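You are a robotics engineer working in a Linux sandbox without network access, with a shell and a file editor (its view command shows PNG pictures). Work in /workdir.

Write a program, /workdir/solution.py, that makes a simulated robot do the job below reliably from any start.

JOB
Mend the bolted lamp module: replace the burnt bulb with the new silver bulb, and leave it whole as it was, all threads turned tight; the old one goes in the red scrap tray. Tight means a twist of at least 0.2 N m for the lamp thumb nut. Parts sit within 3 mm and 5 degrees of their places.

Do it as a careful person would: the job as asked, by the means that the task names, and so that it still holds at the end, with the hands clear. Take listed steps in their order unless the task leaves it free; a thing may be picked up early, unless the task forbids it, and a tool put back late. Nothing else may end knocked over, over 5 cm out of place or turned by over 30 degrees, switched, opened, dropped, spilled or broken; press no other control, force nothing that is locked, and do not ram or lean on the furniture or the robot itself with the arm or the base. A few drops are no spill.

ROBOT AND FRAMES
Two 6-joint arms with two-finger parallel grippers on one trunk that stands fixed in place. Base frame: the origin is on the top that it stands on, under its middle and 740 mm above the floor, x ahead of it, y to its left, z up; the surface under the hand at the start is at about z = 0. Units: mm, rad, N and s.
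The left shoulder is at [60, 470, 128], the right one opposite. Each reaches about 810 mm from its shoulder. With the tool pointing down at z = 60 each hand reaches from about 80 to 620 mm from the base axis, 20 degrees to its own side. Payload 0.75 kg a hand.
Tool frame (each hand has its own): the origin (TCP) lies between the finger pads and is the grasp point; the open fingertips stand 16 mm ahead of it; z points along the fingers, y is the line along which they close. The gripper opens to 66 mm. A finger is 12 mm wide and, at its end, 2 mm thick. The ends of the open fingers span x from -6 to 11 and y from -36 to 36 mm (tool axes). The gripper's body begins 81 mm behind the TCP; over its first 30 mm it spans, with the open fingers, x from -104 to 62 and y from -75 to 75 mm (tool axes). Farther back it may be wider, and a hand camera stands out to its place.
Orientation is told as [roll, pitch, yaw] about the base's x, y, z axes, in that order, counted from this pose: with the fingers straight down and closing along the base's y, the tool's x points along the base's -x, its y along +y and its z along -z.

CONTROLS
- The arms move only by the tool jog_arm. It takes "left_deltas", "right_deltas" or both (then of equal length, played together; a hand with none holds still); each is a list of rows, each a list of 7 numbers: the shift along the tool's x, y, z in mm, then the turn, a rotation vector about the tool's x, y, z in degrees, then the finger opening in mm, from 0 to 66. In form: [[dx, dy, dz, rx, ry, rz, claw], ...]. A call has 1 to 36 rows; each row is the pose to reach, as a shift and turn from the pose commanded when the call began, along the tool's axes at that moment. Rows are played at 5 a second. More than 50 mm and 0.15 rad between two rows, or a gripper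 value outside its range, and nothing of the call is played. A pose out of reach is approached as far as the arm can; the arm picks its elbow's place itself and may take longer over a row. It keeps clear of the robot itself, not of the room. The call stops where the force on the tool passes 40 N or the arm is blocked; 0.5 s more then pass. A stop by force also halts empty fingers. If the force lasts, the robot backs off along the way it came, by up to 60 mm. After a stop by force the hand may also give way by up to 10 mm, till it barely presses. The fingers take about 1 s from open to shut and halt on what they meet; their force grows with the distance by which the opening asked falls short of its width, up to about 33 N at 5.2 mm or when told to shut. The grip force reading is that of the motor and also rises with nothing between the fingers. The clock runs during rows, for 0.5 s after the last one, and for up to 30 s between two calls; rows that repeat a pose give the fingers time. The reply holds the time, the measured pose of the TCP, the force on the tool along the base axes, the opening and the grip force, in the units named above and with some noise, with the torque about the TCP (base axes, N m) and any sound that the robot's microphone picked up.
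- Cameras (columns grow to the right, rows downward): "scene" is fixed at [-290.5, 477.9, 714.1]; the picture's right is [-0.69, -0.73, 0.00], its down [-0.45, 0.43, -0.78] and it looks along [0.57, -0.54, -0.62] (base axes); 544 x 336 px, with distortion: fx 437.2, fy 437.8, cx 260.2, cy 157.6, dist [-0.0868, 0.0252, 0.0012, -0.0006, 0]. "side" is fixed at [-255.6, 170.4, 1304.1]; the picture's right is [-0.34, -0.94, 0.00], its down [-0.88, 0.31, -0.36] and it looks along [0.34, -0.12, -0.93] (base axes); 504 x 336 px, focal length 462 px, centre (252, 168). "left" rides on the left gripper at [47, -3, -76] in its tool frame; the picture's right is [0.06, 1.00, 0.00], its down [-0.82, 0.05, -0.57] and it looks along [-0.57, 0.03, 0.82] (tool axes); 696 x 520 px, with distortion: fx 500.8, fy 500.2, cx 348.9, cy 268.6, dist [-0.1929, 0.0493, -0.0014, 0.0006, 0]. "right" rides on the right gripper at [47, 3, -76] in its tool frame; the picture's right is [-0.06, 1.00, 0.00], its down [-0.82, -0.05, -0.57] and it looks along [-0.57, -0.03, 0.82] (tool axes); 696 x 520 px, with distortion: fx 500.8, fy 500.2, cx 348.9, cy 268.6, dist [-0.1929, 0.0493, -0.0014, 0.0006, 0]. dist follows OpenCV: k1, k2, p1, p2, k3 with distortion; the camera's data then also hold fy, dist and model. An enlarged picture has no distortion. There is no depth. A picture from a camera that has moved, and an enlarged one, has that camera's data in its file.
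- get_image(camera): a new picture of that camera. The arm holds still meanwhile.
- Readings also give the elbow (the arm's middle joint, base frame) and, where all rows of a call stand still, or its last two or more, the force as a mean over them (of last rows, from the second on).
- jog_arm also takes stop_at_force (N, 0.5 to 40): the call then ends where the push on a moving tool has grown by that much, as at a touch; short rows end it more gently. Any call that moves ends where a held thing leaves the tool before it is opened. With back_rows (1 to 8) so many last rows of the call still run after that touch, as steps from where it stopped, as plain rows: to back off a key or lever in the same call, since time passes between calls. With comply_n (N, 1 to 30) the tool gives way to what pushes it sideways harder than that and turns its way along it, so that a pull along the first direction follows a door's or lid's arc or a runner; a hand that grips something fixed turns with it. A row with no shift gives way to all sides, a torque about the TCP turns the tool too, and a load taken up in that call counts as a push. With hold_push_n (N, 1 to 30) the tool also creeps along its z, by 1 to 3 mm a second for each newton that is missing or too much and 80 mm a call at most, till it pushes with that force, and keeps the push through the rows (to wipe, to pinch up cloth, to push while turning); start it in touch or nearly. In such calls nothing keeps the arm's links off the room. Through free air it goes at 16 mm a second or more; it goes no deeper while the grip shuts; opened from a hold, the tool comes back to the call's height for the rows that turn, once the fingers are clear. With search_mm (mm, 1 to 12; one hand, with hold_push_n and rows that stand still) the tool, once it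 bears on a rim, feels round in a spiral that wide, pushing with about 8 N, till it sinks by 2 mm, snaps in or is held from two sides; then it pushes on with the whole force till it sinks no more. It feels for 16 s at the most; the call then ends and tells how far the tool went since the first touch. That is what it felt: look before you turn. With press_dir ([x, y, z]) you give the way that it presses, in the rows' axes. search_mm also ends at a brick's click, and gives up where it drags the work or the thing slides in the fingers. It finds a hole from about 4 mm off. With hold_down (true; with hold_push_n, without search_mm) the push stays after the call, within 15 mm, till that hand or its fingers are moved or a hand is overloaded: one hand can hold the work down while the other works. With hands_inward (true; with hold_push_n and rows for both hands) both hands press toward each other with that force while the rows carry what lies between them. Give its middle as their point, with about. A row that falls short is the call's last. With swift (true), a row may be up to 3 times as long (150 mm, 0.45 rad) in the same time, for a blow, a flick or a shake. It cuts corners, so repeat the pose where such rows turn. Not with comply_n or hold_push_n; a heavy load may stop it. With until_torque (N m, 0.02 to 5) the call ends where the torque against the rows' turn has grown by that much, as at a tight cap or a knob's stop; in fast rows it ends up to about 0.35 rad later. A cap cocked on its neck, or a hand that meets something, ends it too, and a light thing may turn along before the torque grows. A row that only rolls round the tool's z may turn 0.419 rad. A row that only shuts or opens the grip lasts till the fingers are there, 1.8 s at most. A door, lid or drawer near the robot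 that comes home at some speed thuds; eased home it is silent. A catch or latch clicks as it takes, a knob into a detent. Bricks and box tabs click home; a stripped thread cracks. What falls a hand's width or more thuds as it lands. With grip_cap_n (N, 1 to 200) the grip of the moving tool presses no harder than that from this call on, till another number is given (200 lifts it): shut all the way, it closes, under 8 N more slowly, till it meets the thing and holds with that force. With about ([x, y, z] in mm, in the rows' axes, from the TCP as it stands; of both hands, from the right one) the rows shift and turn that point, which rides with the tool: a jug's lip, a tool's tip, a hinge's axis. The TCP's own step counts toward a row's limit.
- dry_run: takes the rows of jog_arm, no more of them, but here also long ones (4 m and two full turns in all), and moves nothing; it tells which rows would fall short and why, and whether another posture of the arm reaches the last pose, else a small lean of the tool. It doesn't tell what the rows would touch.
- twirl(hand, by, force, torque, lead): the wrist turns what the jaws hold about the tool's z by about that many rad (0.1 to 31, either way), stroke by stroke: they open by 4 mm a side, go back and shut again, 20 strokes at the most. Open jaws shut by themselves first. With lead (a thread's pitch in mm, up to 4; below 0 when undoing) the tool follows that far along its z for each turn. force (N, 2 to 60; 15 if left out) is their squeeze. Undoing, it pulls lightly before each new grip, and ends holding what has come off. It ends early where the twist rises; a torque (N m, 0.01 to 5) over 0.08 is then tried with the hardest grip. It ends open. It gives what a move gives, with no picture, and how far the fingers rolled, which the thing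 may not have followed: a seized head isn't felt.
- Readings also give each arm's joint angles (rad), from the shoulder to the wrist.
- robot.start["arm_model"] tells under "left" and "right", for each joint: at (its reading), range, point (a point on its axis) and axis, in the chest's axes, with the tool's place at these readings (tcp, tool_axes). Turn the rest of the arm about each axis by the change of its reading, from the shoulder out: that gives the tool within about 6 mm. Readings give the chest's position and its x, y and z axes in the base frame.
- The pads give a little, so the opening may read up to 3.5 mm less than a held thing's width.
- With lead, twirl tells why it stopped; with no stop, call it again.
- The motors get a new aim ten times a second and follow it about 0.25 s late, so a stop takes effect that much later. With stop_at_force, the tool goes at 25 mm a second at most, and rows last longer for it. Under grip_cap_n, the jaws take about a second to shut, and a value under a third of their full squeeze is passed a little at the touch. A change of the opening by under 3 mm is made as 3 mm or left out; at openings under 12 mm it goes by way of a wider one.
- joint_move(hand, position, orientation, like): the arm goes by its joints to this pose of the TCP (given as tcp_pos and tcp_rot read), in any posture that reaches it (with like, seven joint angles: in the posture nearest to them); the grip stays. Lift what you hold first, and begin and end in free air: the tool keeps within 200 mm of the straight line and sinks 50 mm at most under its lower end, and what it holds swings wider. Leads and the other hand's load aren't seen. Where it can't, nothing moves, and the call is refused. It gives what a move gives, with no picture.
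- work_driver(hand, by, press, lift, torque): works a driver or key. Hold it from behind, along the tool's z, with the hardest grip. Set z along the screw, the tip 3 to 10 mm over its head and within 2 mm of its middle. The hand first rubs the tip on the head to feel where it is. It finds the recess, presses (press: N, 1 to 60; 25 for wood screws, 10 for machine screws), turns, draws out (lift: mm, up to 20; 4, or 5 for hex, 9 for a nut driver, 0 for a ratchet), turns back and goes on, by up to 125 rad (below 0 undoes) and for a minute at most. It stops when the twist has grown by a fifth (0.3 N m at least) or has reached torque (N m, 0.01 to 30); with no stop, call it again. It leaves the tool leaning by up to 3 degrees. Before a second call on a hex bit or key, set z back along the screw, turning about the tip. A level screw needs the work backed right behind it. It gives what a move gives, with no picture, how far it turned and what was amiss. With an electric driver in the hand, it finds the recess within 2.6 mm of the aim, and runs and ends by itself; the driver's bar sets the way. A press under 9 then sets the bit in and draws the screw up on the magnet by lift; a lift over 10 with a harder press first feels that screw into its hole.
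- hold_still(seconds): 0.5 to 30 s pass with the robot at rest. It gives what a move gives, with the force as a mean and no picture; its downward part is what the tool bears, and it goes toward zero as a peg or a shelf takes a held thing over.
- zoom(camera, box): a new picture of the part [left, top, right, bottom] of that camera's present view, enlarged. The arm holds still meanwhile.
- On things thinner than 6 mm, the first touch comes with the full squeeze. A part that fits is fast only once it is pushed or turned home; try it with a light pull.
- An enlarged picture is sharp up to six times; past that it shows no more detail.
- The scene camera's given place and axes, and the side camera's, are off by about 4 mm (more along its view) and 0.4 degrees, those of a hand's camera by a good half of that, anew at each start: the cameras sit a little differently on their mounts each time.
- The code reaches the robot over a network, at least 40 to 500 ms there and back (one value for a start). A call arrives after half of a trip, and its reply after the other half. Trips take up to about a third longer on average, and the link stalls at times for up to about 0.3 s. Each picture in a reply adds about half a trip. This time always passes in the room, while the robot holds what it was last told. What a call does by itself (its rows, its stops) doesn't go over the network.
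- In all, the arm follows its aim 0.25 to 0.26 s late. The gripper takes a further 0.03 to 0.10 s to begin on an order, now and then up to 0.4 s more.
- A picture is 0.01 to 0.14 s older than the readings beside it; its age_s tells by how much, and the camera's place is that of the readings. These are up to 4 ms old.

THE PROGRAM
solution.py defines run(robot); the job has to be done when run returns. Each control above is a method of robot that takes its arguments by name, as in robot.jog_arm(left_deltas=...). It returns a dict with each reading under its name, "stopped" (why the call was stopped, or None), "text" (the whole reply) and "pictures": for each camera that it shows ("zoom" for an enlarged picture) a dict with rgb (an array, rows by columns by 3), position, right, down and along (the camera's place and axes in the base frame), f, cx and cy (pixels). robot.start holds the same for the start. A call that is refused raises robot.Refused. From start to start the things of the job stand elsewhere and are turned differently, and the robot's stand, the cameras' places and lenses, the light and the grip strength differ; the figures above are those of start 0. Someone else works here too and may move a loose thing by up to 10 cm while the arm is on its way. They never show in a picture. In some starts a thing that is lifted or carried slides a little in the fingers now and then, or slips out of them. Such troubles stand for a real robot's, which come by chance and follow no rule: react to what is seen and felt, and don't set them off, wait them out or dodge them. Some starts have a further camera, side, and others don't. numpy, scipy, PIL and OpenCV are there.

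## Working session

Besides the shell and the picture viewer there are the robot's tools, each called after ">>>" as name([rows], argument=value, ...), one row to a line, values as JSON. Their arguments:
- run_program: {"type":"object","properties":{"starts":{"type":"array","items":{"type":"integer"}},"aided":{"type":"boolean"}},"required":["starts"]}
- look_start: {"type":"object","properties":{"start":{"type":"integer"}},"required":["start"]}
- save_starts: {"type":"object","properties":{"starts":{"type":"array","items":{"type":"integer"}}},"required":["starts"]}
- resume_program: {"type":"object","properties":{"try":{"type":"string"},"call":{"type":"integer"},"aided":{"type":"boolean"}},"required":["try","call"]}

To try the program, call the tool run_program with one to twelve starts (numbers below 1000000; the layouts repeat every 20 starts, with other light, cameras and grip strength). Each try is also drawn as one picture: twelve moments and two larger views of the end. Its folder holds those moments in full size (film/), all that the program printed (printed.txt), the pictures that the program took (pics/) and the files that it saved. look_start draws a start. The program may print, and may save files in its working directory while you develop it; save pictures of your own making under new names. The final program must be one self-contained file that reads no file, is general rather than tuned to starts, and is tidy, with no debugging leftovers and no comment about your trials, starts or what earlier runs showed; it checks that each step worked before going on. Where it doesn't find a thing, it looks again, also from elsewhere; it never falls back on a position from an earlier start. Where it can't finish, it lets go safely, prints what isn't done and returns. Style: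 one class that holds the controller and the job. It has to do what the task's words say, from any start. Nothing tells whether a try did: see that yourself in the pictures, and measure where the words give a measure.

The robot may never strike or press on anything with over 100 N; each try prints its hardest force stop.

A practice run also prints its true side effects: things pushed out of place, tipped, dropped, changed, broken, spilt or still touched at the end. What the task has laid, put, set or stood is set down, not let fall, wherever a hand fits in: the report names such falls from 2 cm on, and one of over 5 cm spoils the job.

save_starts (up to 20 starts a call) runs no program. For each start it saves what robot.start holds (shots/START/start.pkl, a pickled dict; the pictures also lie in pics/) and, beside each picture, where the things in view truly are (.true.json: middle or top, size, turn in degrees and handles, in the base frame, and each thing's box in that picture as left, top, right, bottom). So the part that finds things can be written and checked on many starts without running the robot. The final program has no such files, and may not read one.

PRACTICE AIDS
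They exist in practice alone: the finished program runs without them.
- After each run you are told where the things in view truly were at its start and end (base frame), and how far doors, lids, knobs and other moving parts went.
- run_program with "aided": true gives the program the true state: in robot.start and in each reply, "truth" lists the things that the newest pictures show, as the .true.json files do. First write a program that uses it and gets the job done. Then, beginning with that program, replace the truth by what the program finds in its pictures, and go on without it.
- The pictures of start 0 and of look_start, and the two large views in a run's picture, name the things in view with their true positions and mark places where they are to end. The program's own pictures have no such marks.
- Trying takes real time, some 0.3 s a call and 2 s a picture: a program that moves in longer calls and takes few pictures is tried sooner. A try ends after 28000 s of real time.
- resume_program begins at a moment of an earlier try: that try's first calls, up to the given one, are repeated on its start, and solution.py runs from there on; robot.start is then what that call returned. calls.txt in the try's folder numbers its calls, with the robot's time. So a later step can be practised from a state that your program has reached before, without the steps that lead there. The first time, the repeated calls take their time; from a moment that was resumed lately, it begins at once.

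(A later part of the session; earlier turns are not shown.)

View /workdir/view/m.png

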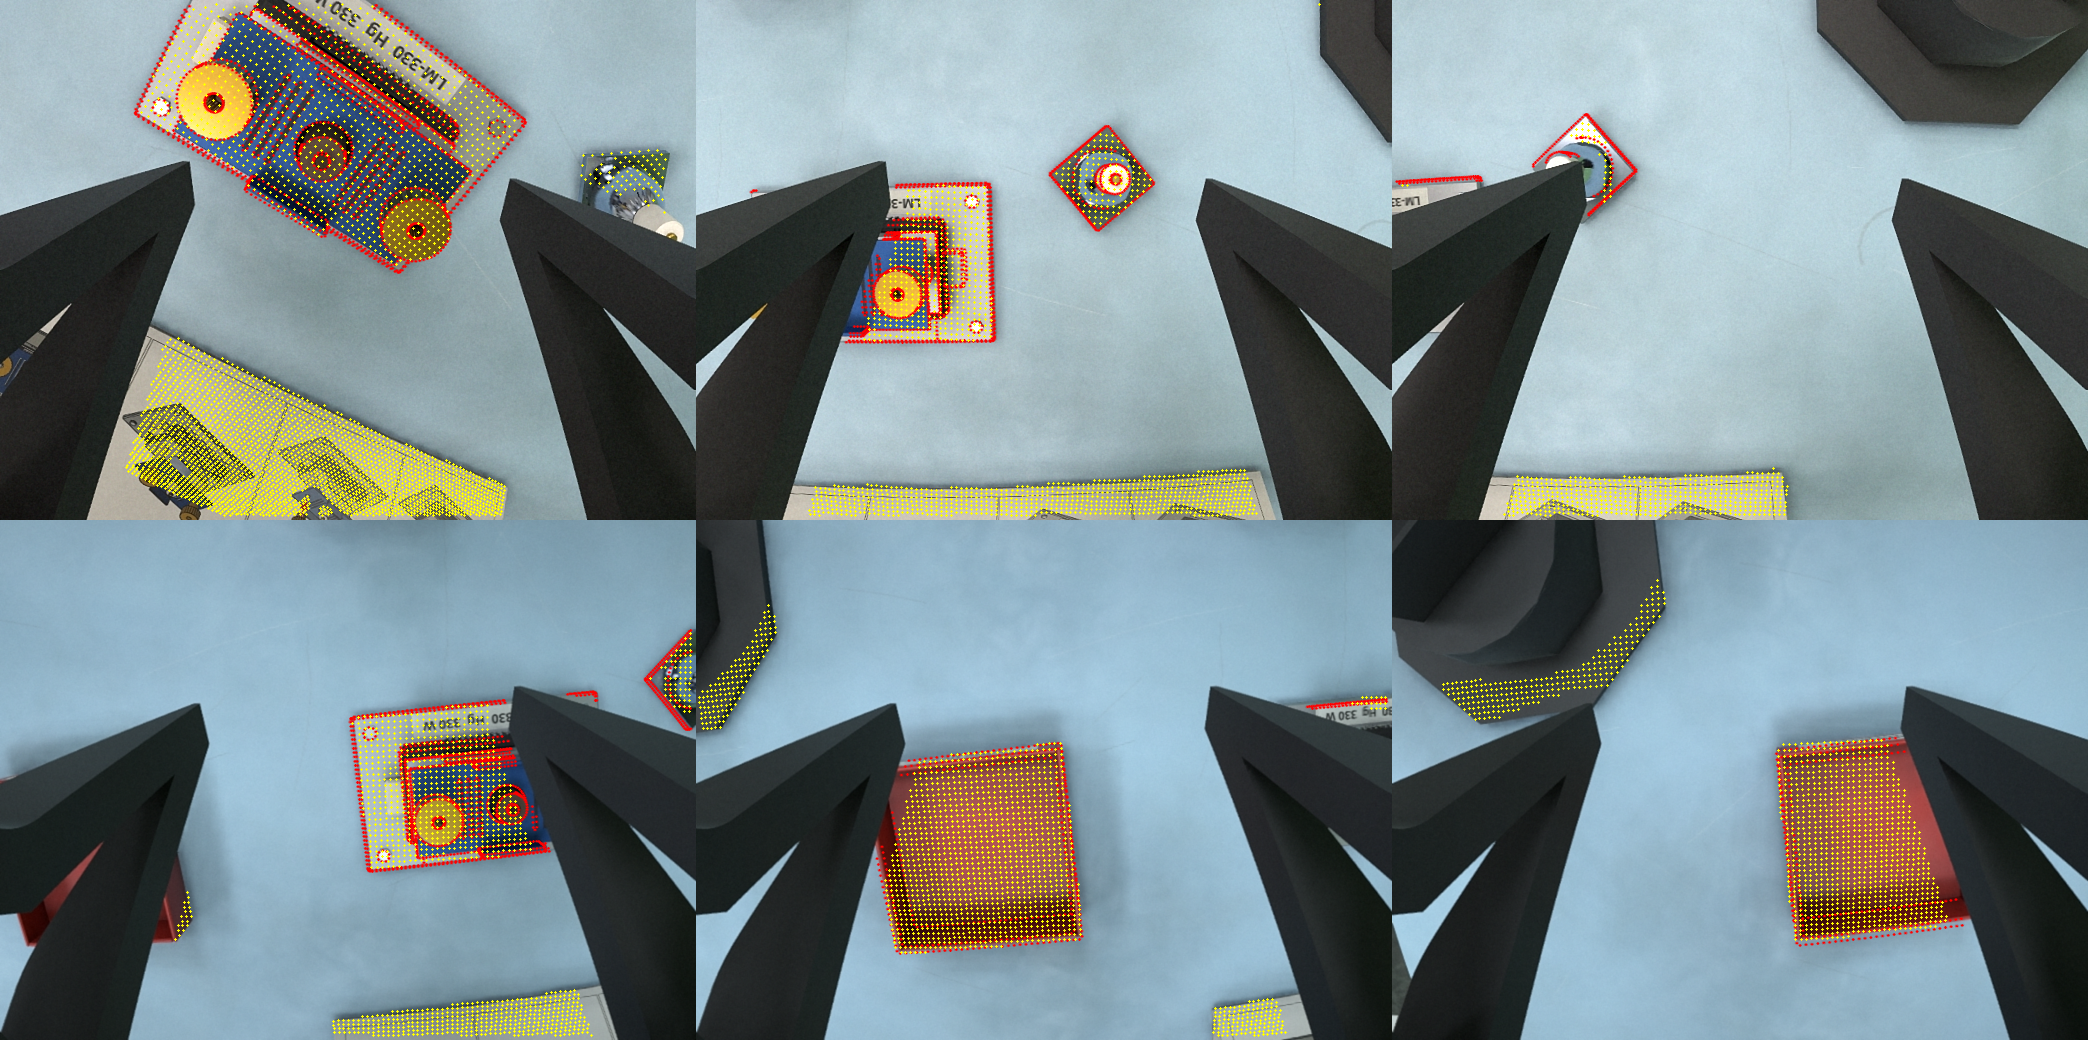

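```bash
cd /workdir; cat dev/vis.py; cat dev/models.py
```

```text
from functools import lru_cache
from types import SimpleNamespace

import cv2
import numpy as np
from scipy.spatial import ConvexHull
from scipy.spatial.transform import Rotation

DOWN = np.diag([-1.0, 1.0, -1.0])       # the tool's axes with the fingers straight down


# ---------------------------------------------------------------- poses

def pose(position=(0, 0, 0), turn=None):
    """A 4 x 4 pose from a position and a rotation matrix."""
    out = np.eye(4)
    out[:3, 3] = position
    if turn is not None:
        out[:3, :3] = turn
    return out


def rot(axes, degrees):
    return Rotation.from_euler(axes, degrees, degrees=True).as_matrix()


def nudge(x):
    """The pose made of a shift x[:3] (mm) and a rotation vector x[3:] (degrees)."""
    return pose(x[:3], Rotation.from_rotvec(x[3:], degrees=True).as_matrix())


def unnudge(T):
    return np.r_[T[:3, 3], Rotation.from_matrix(T[:3, :3]).as_rotvec(degrees=True)]


def inv(T):
    return pose(-T[:3, :3].T @ T[:3, 3], T[:3, :3].T)


def carry(T, points):
    return np.asarray(points, float) @ T[:3, :3].T + T[:3, 3]


def difference(a, b):
    """Shift and turn, in base axes, that lead from pose a to pose b."""
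    return np.r_[b[:3, 3] - a[:3, 3], Rotation.from_matrix(b[:3, :3] @ a[:3, :3].T).as_rotvec(degrees=True)]


def shifted(T, x):
    """Pose T moved by a shift, and perhaps a turn about its own origin, in base axes."""
    turn = Rotation.from_rotvec(x[3:], degrees=True).as_matrix() if len(x) == 6 else np.eye(3)
    return pose(T[:3, 3] + x[:3], turn @ T[:3, :3])


def raised(T, height):
    return shifted(T, (0, 0, height))


def spun(T, degrees):
    """Pose T turned about its own z."""
    return T @ pose(turn=rot('z', degrees))


def upright(position, yaw=0.0, pitch=0.0):
    """The pose of a tool that points down."""
    return pose(position, rot('yz', (pitch, yaw)) @ DOWN)


def yaw_of(tool):
    return np.degrees(np.arctan2(-tool[0, 1], tool[1, 1]))


def lean_of(T):
    return np.degrees(np.arccos(np.clip(T[2, 2], -1, 1)))


# ---------------------------------------------------------------- shapes
# A shape holds sampled edges (point, tangent), lathed walls whose outline depends on the view
# (x, y, z, radius, slope), and convex solids (rows of outward normal and offset) that hide edges.

def shape(edges=(), walls=(), solids=()):
    return dict(edges=np.reshape(edges, (-1, 6)), walls=np.reshape(walls, (-1, 5)), solids=list(solids))


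def join(*parts):
    return shape(np.vstack([p['edges'] for p in parts]), np.vstack([p['walls'] for p in parts]),
                 [s for p in parts for s in p['solids']])


def lines(corners, step=2.0, closed=True):
    corners = np.array(corners, float)
    ends = np.roll(corners, -1, axis=0)
    edges = []
    for a, b in list(zip(corners, ends))[:None if closed else -1]:
        length = np.linalg.norm(b - a)
        count = max(1, round(length / step))
        edges += [np.r_[a + (b - a) * (k + 0.5) / count, (b - a) / length] for k in range(count)]
    return shape(edges)


def rectangle(xs, ys, z, step=2.0):
    return lines([(xs[0], ys[0], z), (xs[1], ys[0], z), (xs[1], ys[1], z), (xs[0], ys[1], z)], step)


def ring(radius, z, at=(0, 0), step=1.5):
    a = np.linspace(0, 2 * np.pi, max(8, round(2 * np.pi * radius / step)), endpoint=False)
    c, s, zero = np.cos(a), np.sin(a), 0 * a
    return shape(np.c_[at[0] + radius * c, at[1] + radius * s, z + zero, -s, c, zero])


def hull(points):
    return shape(solids=[np.unique(ConvexHull(points).equations.round(5), axis=0)])


def slab(xs, ys, zs):
    return hull([(x, y, z) for x in xs for y in ys for z in zs])


def block(corners, step=2.0):
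    """The convex body with these corners, and its edges."""
    corners = np.array(corners, float)
    body = hull(corners)
    on = np.abs(corners @ body['solids'][0][:, :3].T + body['solids'][0][:, 3]) < 1e-3
    pairs = np.argwhere(np.triu(on.astype(int) @ on.T >= 2, 1))
    return join(body, *[lines(corners[pair], step, False) for pair in pairs])


def box(xs, ys, zs, step=2.0, bevel=0.0):
    corners = np.array([(x, y, z) for x in xs for y in ys for z in zs], float)
    inward = np.sign(corners.mean(0) - corners) * bevel
    return block(np.vstack([corners + inward * (1 - axis) for axis in np.eye(3)]) if bevel else corners, step)


def lathe(profile, at=(0, 0), step=1.5):
    """A convex turned body from (radius, z) pairs that rise in z."""
    walls = []
    for (r0, z0), (r1, z1) in zip(profile, profile[1:]):
        count = max(1, round(np.hypot(r1 - r0, z1 - z0) / step))
        walls += [(*at, z0 + (z1 - z0) * t, r0 + (r1 - r0) * t, (r1 - r0) / (z1 - z0))
                  for t in (np.arange(count) + 0.5) / count]
    angles = np.linspace(0, 2 * np.pi, 16, endpoint=False)
    corners = [(at[0] + r * np.cos(a), at[1] + r * np.sin(a), z) for r, z in profile for a in angles]
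    return join(shape(walls=walls), hull(corners))


def drum(radius, zs, at=(0, 0), step=1.5):
    return join(lathe([(radius, zs[0]), (radius, zs[1])], at, step), *[ring(radius, z, at, step) for z in zs])


# ---------------------------------------------------------------- pictures

NO_MATCH = SimpleNamespace(move=np.eye(4), score=0.0, count=0)


def project(picture, points):
    """Pixels of points given in the camera's frame."""
    depth = np.maximum(points[..., 2], 1.0)
    a, b = points[..., 0] / depth, points[..., 1] / depth
    if 'dist' in picture:
        k1, k2, p1, p2, k3 = picture['dist']
        rr = np.minimum(a * a + b * b, 1.5)
        gain = 1 + rr * (k1 + rr * (k2 + rr * k3))
        a, b = (a * gain + 2 * p1 * a * b + p2 * (rr + 2 * a * a),
                b * gain + p1 * (rr + 2 * b * b) + 2 * p2 * a * b)
    return np.stack([picture['f'] * a + picture['cx'], picture.get('fy', picture['f']) * b + picture['cy']], -1)


def camera_pose(picture):
    axes = np.array([picture['right'], picture['down'], picture['along']], float).T
    return pose(picture['position'], Rotation.from_matrix(axes).as_matrix())


def hidden(points, bodies, margin=0.0):
    """Which points (camera frame) lie behind the solids of the bodies: (shape, pose in the camera's frame)."""
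    out = np.zeros(len(points), bool)
    for body, T in bodies:
        back = inv(T)
        eye, ends = back[:3, 3], carry(back, points)
        for planes in body['solids']:
            start = planes[:, :3] @ eye + planes[:, 3] - margin
            rise = (ends - eye) @ planes[:, :3].T
            t = -start / np.where(np.abs(rise) < 1e-9, 1e-9, rise)
            enter = np.where(rise < 0, t, 0).max(1)
            leave = np.where(rise > -1e-9, t, 1).min(1)
            out |= np.maximum(enter, 0) < np.minimum(leave, 1)
    return out


def distance(points, bodies):
    """About how far each point is from the nearest solid of the bodies."""
    return np.min([(carry(inv(T), points) @ planes[:, :3].T + planes[:, 3]).max(1)
                   for body, T in bodies for planes in body['solids']], axis=0)


def outline(picture, bodies, blockers=()):
    """Points and tangents (camera frame) of the bodies' edges that the camera sees."""
    points, tangents = [], []
    for body, T in bodies:
        edges = [body['edges']]
        x, y, z, radius, slope = body['walls'].T
        eye = inv(T)[:3, 3]
        cosine = (radius + slope * (eye[2] - z)) / np.maximum(np.hypot(eye[0] - x, eye[1] - y), 1e-6)
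        for side in (-1, 1):
            a = np.arctan2(eye[1] - y, eye[0] - x) + side * np.arccos(np.clip(cosine, -1, 1))
            c, s = np.cos(a), np.sin(a)
            edges.append(np.c_[x + radius * c, y + radius * s, z, slope * c, slope * s, 1 + 0 * a][np.abs(cosine) < 0.9])
        edges = np.vstack(edges)
        points.append(carry(T, edges[:, :3]))
        tangents.append(edges[:, 3:] @ T[:3, :3].T)
    points, tangents = np.vstack(points), np.vstack(tangents)
    pixels = project(picture, points)
    length = np.linalg.norm(project(picture, points + tangents) - pixels, axis=1)
    rows, columns = picture['rgb'].shape[:2]
    keep = ((points[:, 2] > 20) & (pixels > 4).all(1) & (pixels < (columns - 5, rows - 5)).all(1)
            & (length * points[:, 2] > 0.25 * picture['f']))
    points, tangents = points[keep], tangents[keep]
    keep = ~hidden(points, bodies, -0.08) & ~hidden(points, blockers, 1.0)
    return points[keep], tangents[keep]


def edge_normals(picture, points, tangents):
    pixels = project(picture, points)
    along = project(picture, points + 0.1 * tangents) - pixels
    along /= np.maximum(np.linalg.norm(along, axis=-1, keepdims=True), 1e-9)
    return pixels, np.stack([-along[..., 1], along[..., 0]], -1)


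def toned(picture):
    """The picture with its darks opened up, and the level of its grain."""
    if 'toned' not in picture:
        tone = cv2.GaussianBlur(np.float32(picture['rgb'] / 255.0) ** 0.75 * 255, (0, 0), 0.6)
        picture['toned'] = tone
        picture['grain'] = float(np.median(np.linalg.norm(np.diff(cv2.blur(tone, (1, 5)), axis=1), axis=2)))
    return picture['toned'], picture['grain']


def edge_candidates(picture, pixels, normals, reach):
    """Offsets along the normals at which the colour changes fastest, and how clear each is (0 to 1)."""
    tone, grain = toned(picture)
    offsets = np.arange(-reach - 1, reach + 1.01, 0.5)
    along = np.c_[normals[:, 1], -normals[:, 0]]
    profile = 0
    for shift in (-2, -1, 0, 1, 2):
        grid = np.float32((pixels + shift * along)[:, None] + offsets[None, :, None] * normals[:, None])
        profile = profile + cv2.remap(tone, grid, None, cv2.INTER_LINEAR, borderMode=cv2.BORDER_REPLICATE) / 5
    slope = np.linalg.norm(profile[:, 2:] - profile[:, :-2], axis=2)
    left, mid, right = slope[:, :-2], slope[:, 1:-1], slope[:, 2:]
    place = offsets[2:-2] + 0.25 * np.clip((left - right) / np.minimum(left - 2 * mid + right, -1e-6), -1, 1)
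    excess = np.maximum(mid - 2.0 * grain, 0) * ((mid >= left) & (mid > right))
    clear = excess / (excess + 3.0 + 2.0 * grain)
    best = np.argsort(-clear, axis=1)[:, :6]
    return np.take_along_axis(place, best, 1), np.take_along_axis(clear, best, 1)


def fit(picture, bodies, frame, spread, blockers=(), start=None, reach=(8, 4, 2.5)):
    """Move the bodies, given in a frame that is given in the camera's, until their edges lie on the picture's.

    spread is how far (mm and degrees, in that frame) they may plausibly be off. Returns the move, the share
    of the edges that were found (score), their number (count) and what they tell about the move (information).
    """
    spread = np.maximum(np.asarray(spread, float), 1e-3)
    move = np.eye(4) if start is None else start
    for width in reach:
        T = frame @ move
        points, tangents = outline(picture, [(b, T @ B) for b, B in bodies], blockers)
        if len(points) < 12:
            return NO_MATCH
        pixels, normals = edge_normals(picture, points, tangents)
        place, clear = edge_candidates(picture, pixels, normals, width + 1)
        local = carry(inv(T), points)
        base = project(picture, points)
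        slopes = np.stack([((project(picture, carry(T @ nudge(0.01 * e), local)) - base) * normals).sum(1) * 100
                           for e in np.eye(6)], 1)
        step, offset = np.zeros(6), unnudge(move)
        for blur in np.geomspace(width / 2, max(width / 5, 0.55), 8):
            miss = place - (slopes @ step)[:, None]
            near = clear ** 2 * np.exp(-0.5 * (miss / blur) ** 2)
            weight = near / (near.sum(1, keepdims=True) + 0.08) / (3 * blur ** 2)
            information = slopes.T @ (slopes * weight.sum(1)[:, None])
            step = np.linalg.solve(information + np.diag(spread ** -2),
                                   slopes.T @ (weight * place).sum(1) - offset / spread ** 2)
        move = move @ nudge(step)
    miss = place - (slopes @ step)[:, None]
    score = float((clear * np.exp(-0.5 * (miss / 0.9) ** 2)).max(1).mean())
    return SimpleNamespace(move=move, score=score, count=len(points), information=information)


def edge_maps(picture, slack):
    """For eight directions: how clear an edge of that direction is within slack pixels."""
    key = ('maps', slack)
    if key not in picture:
        tone, grain = toned(picture)
        tone = cv2.GaussianBlur(tone, (0, 0), 0.8)
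        gx, gy = (cv2.Sobel(tone, -1, 1 - k, k, scale=0.125) for k in (0, 1))
        xx, xy, yy = (gx * gx).sum(2), (gx * gy).sum(2), (gy * gy).sum(2)
        excess = np.maximum(np.sqrt(np.hypot(xx - yy, 2 * xy)) - 1.5 * grain, 0)
        clear, angle = excess / (excess + 3.0 + 1.5 * grain), np.arctan2(2 * xy, xx - yy)
        disc = cv2.getStructuringElement(cv2.MORPH_ELLIPSE, (2 * slack + 1,) * 2)
        maps = [cv2.dilate(clear * np.maximum(np.cos(angle - k * np.pi / 4), 0) ** 3, disc) for k in range(8)]
        picture[key] = np.pad(np.stack([cv2.GaussianBlur(m, (0, 0), slack / 2) for m in maps]), ((0, 0), (1, 1), (1, 1)))
    return picture[key]


def lattice(spans, steps):
    """All moves on a grid: per axis (shift, then turn) a half span and a step."""
    axes = [np.arange(-(s // d), s // d + 1) * d if s else [0.0] for s, d in zip(spans, steps)]
    return np.stack(np.meshgrid(*axes, indexing='ij'), -1).reshape(-1, 6)


def search(picture, bodies, frame, moves, spread, blockers=(), slack=3, tries=5):
    """Like fit, but begun from the most promising of many moves (rows as for nudge)."""
    points, tangents = outline(picture, [(b, frame @ B) for b, B in bodies], blockers)
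    if len(points) < 12:
        return NO_MATCH
    pick = np.linspace(0, len(points) - 1, min(len(points), 160)).astype(int)
    local, heading = carry(inv(frame), points[pick]), tangents[pick] @ frame[:3, :3]
    maps = edge_maps(picture, slack)
    scores, middles = [], []
    for chunk in np.array_split(moves, len(moves) // 2000 + 1):
        turns = np.float32(frame[:3, :3] @ Rotation.from_rotvec(chunk[:, 3:], degrees=True).as_matrix()).transpose(0, 2, 1)
        pixels, normals = edge_normals(picture, np.float32(local) @ turns + np.float32(carry(frame, chunk[:, :3]))[:, None],
                                       np.float32(heading) @ turns)
        way = np.rint(np.arctan2(normals[..., 1], normals[..., 0]) * 8 / np.pi).astype(int) % 8
        cell = np.clip(np.rint(pixels) + 1, 0, (maps.shape[2] - 1, maps.shape[1] - 1)).astype(int)
        scores.append(maps[way, cell[..., 1], cell[..., 0]].mean(1))
        middles.append(pixels[:, ::20])
    scores, middles = np.concatenate(scores), np.concatenate(middles)
    results = []
    for _ in range(tries):
        best = np.argmax(scores)
        if scores[best] <= 0:
            break
        results.append(fit(picture, bodies, frame, spread, blockers, nudge(moves[best]), (2 * slack + 2, 5, 3, 2.5)))
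        scores[np.linalg.norm(middles - middles[best], axis=2).mean(1) < 1.5 * slack] = 0
    return max(results, key=lambda r: r.score * min(r.count, len(points)), default=NO_MATCH)
from vis import *

# ---------------------------------------------------------------- the things, in mm
# The module's frame lies on the table under its middle, y through the studs. A part's lies under its foot.

STUDS = (-42.0, 42.0)
STUD_TOP = 80.5


def plate(hole, tab, height):
    """The clamp or the shield: a plate with a middle hole, two stud holes and two tabs to hold it by."""
    return join(box((-26, 26), (-53, 53), (0, 2.7)), ring(hole, 2.7), *[ring(4.05, 2.7, (0, y)) for y in STUDS],
                *[box((x - 1, x + 1), (-tab, tab), (2.7, height)) for x in (-25, 25)])


BASE = join(
    box((-55, 55), (-85, 85), (0, 5.9), 3, 1.5),
    *[ring(4.2, 8.1, (x, y), 3) for x in (-43, 43) for y in (-73, 73)],
    lines([(-53.5, 45, 6), (-35.9, 45, 6), (-35.9, -45, 6), (-53.5, -45, 6)], 3, False),
    box((-33, 33), (-55, 55), (5.7, 24), 3, 3), slab((-34.5, 34.5), (-26, 26), (6, 21)),
    box((-11.8, 11.8), (-68, -54), (8, 21.9), 3, 1.2), ring(21, 24),
    *[slab(*spans, (24, 30)) for side in ((-28, -25.5), (25.5, 28)) for spans in ((side, (-28, 28)), ((-28, 28), side))],
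    *[join(drum(7.8, (24, 28.7), (0, y), 4), lathe([(3, 28.7), (3, 79.5), (2, STUD_TOP)], (0, y), 1),
           ring(2, STUD_TOP, (0, y), 0.8)) for y in STUDS])
SHIELD = join(plate(11.15, 17.8, 15),
              *[rectangle((-17.1, 17.1), (y - 1.05, y + 1.05), 2.7, 3) for y in (-26, -21, -16, 16, 21, 26)])
CLAMP = plate(21.6, 30, 17)
NUT = join(drum(12.7, (11.1, 22)), drum(6.9, (0, 11.1)), ring(3.15, 22, step=0.5))
SLEEVE = join(drum(7.5, (0, 32), step=1), ring(3.7, 32, step=0.7))
BULB = join(box((-25, 25), (-25, 25), (0, 5.5)), ring(20, 5.5, step=3),
            lathe([(20, 5.5), (19.5, 12.7), (17.4, 19.9), (14.2, 27.2), (7.9, 34.4)]),
            drum(8.5, (34.4, 55)), drum(2.9, (55, 58)))
TRAY = join(rectangle((-65, 65), (-65, 65), 0, 4), rectangle((-60, 60), (-60, 60), 4, 4),
            rectangle((-65, 65), (-65, 65), 35, 4), rectangle((-60, 60), (-60, 60), 35, 4), slab((-65, 65), (-65, 65), (0, 4)),
            *[slab(*spans, (0, 35)) for side in ((-65, -60), (60, 65)) for spans in ((side, (-65, 65)), ((-65, 65), side))])
ROBOT = join(lathe([(25, 0), (25, 900)]), lathe([(45, 0), (45, 60)]),
             *[lathe([(105, 0), (105, 170)], (60, y)) for y in (-470, 470)])


@lru_cache(None)
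def fingers(gap):
    """Both fingers in the tool's frame: their outline near the tips, and their bulk."""
    parts = []
    for side in (-1, 1):
        def at(*points):
            return [(x, side * (y + gap / 2), z) for x, y, z in points]
        bump = [(16 + 11.5 * np.cos(a), y, -50 + 11.5 * np.sin(a)) for a in np.arange(12) * np.pi / 6 for y in (5.5, 27)]
        parts += [lines(at((8.6, -0.07, 16), (-1.4, -0.14, 16)), 1.0, False),
                  lines(at((-1.4, -0.14, 16), (-23.4, 6.04, -44)), 2.5, False),
                  lines(at((8.6, 1.29, 16), (17.15, 22.08, -29)), 2.5, False),
                  hull(at((8.4, 0.1, 15.8), (-1.2, 0.1, 15.8), (8.4, 1.1, 15.8), (-1.2, 1.1, 15.8), (16.9, 4.9, -29),
                          (16.9, 21.8, -29), (-29, 8, -60), (-29, 36, -60), (20, 8, -60), (20, 34, -60))),
                  hull(at(*bump, (20, 5.5, -75), (20, 45, -75), (0, 45, -60)))]
    return join(*parts)


def hand_points(gap):
    """Points on the outside of the fingers, the camera and the gripper's body, in the tool's frame."""
    return np.array([(x, side * y, z) for side in (-1, 1) for x, y, z in
                     [(x, gap / 2 + 1.5 + 0.46 * up, 16 - up) for up in range(0, 70, 6) for x in (-2 - 0.37 * up, 9 + 0.19 * up)]
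                     + [(62, 20, -70), (45, 55, -81), (0, 75, -81), (-60, 55, -81), (-104, 25, -90)]])
```

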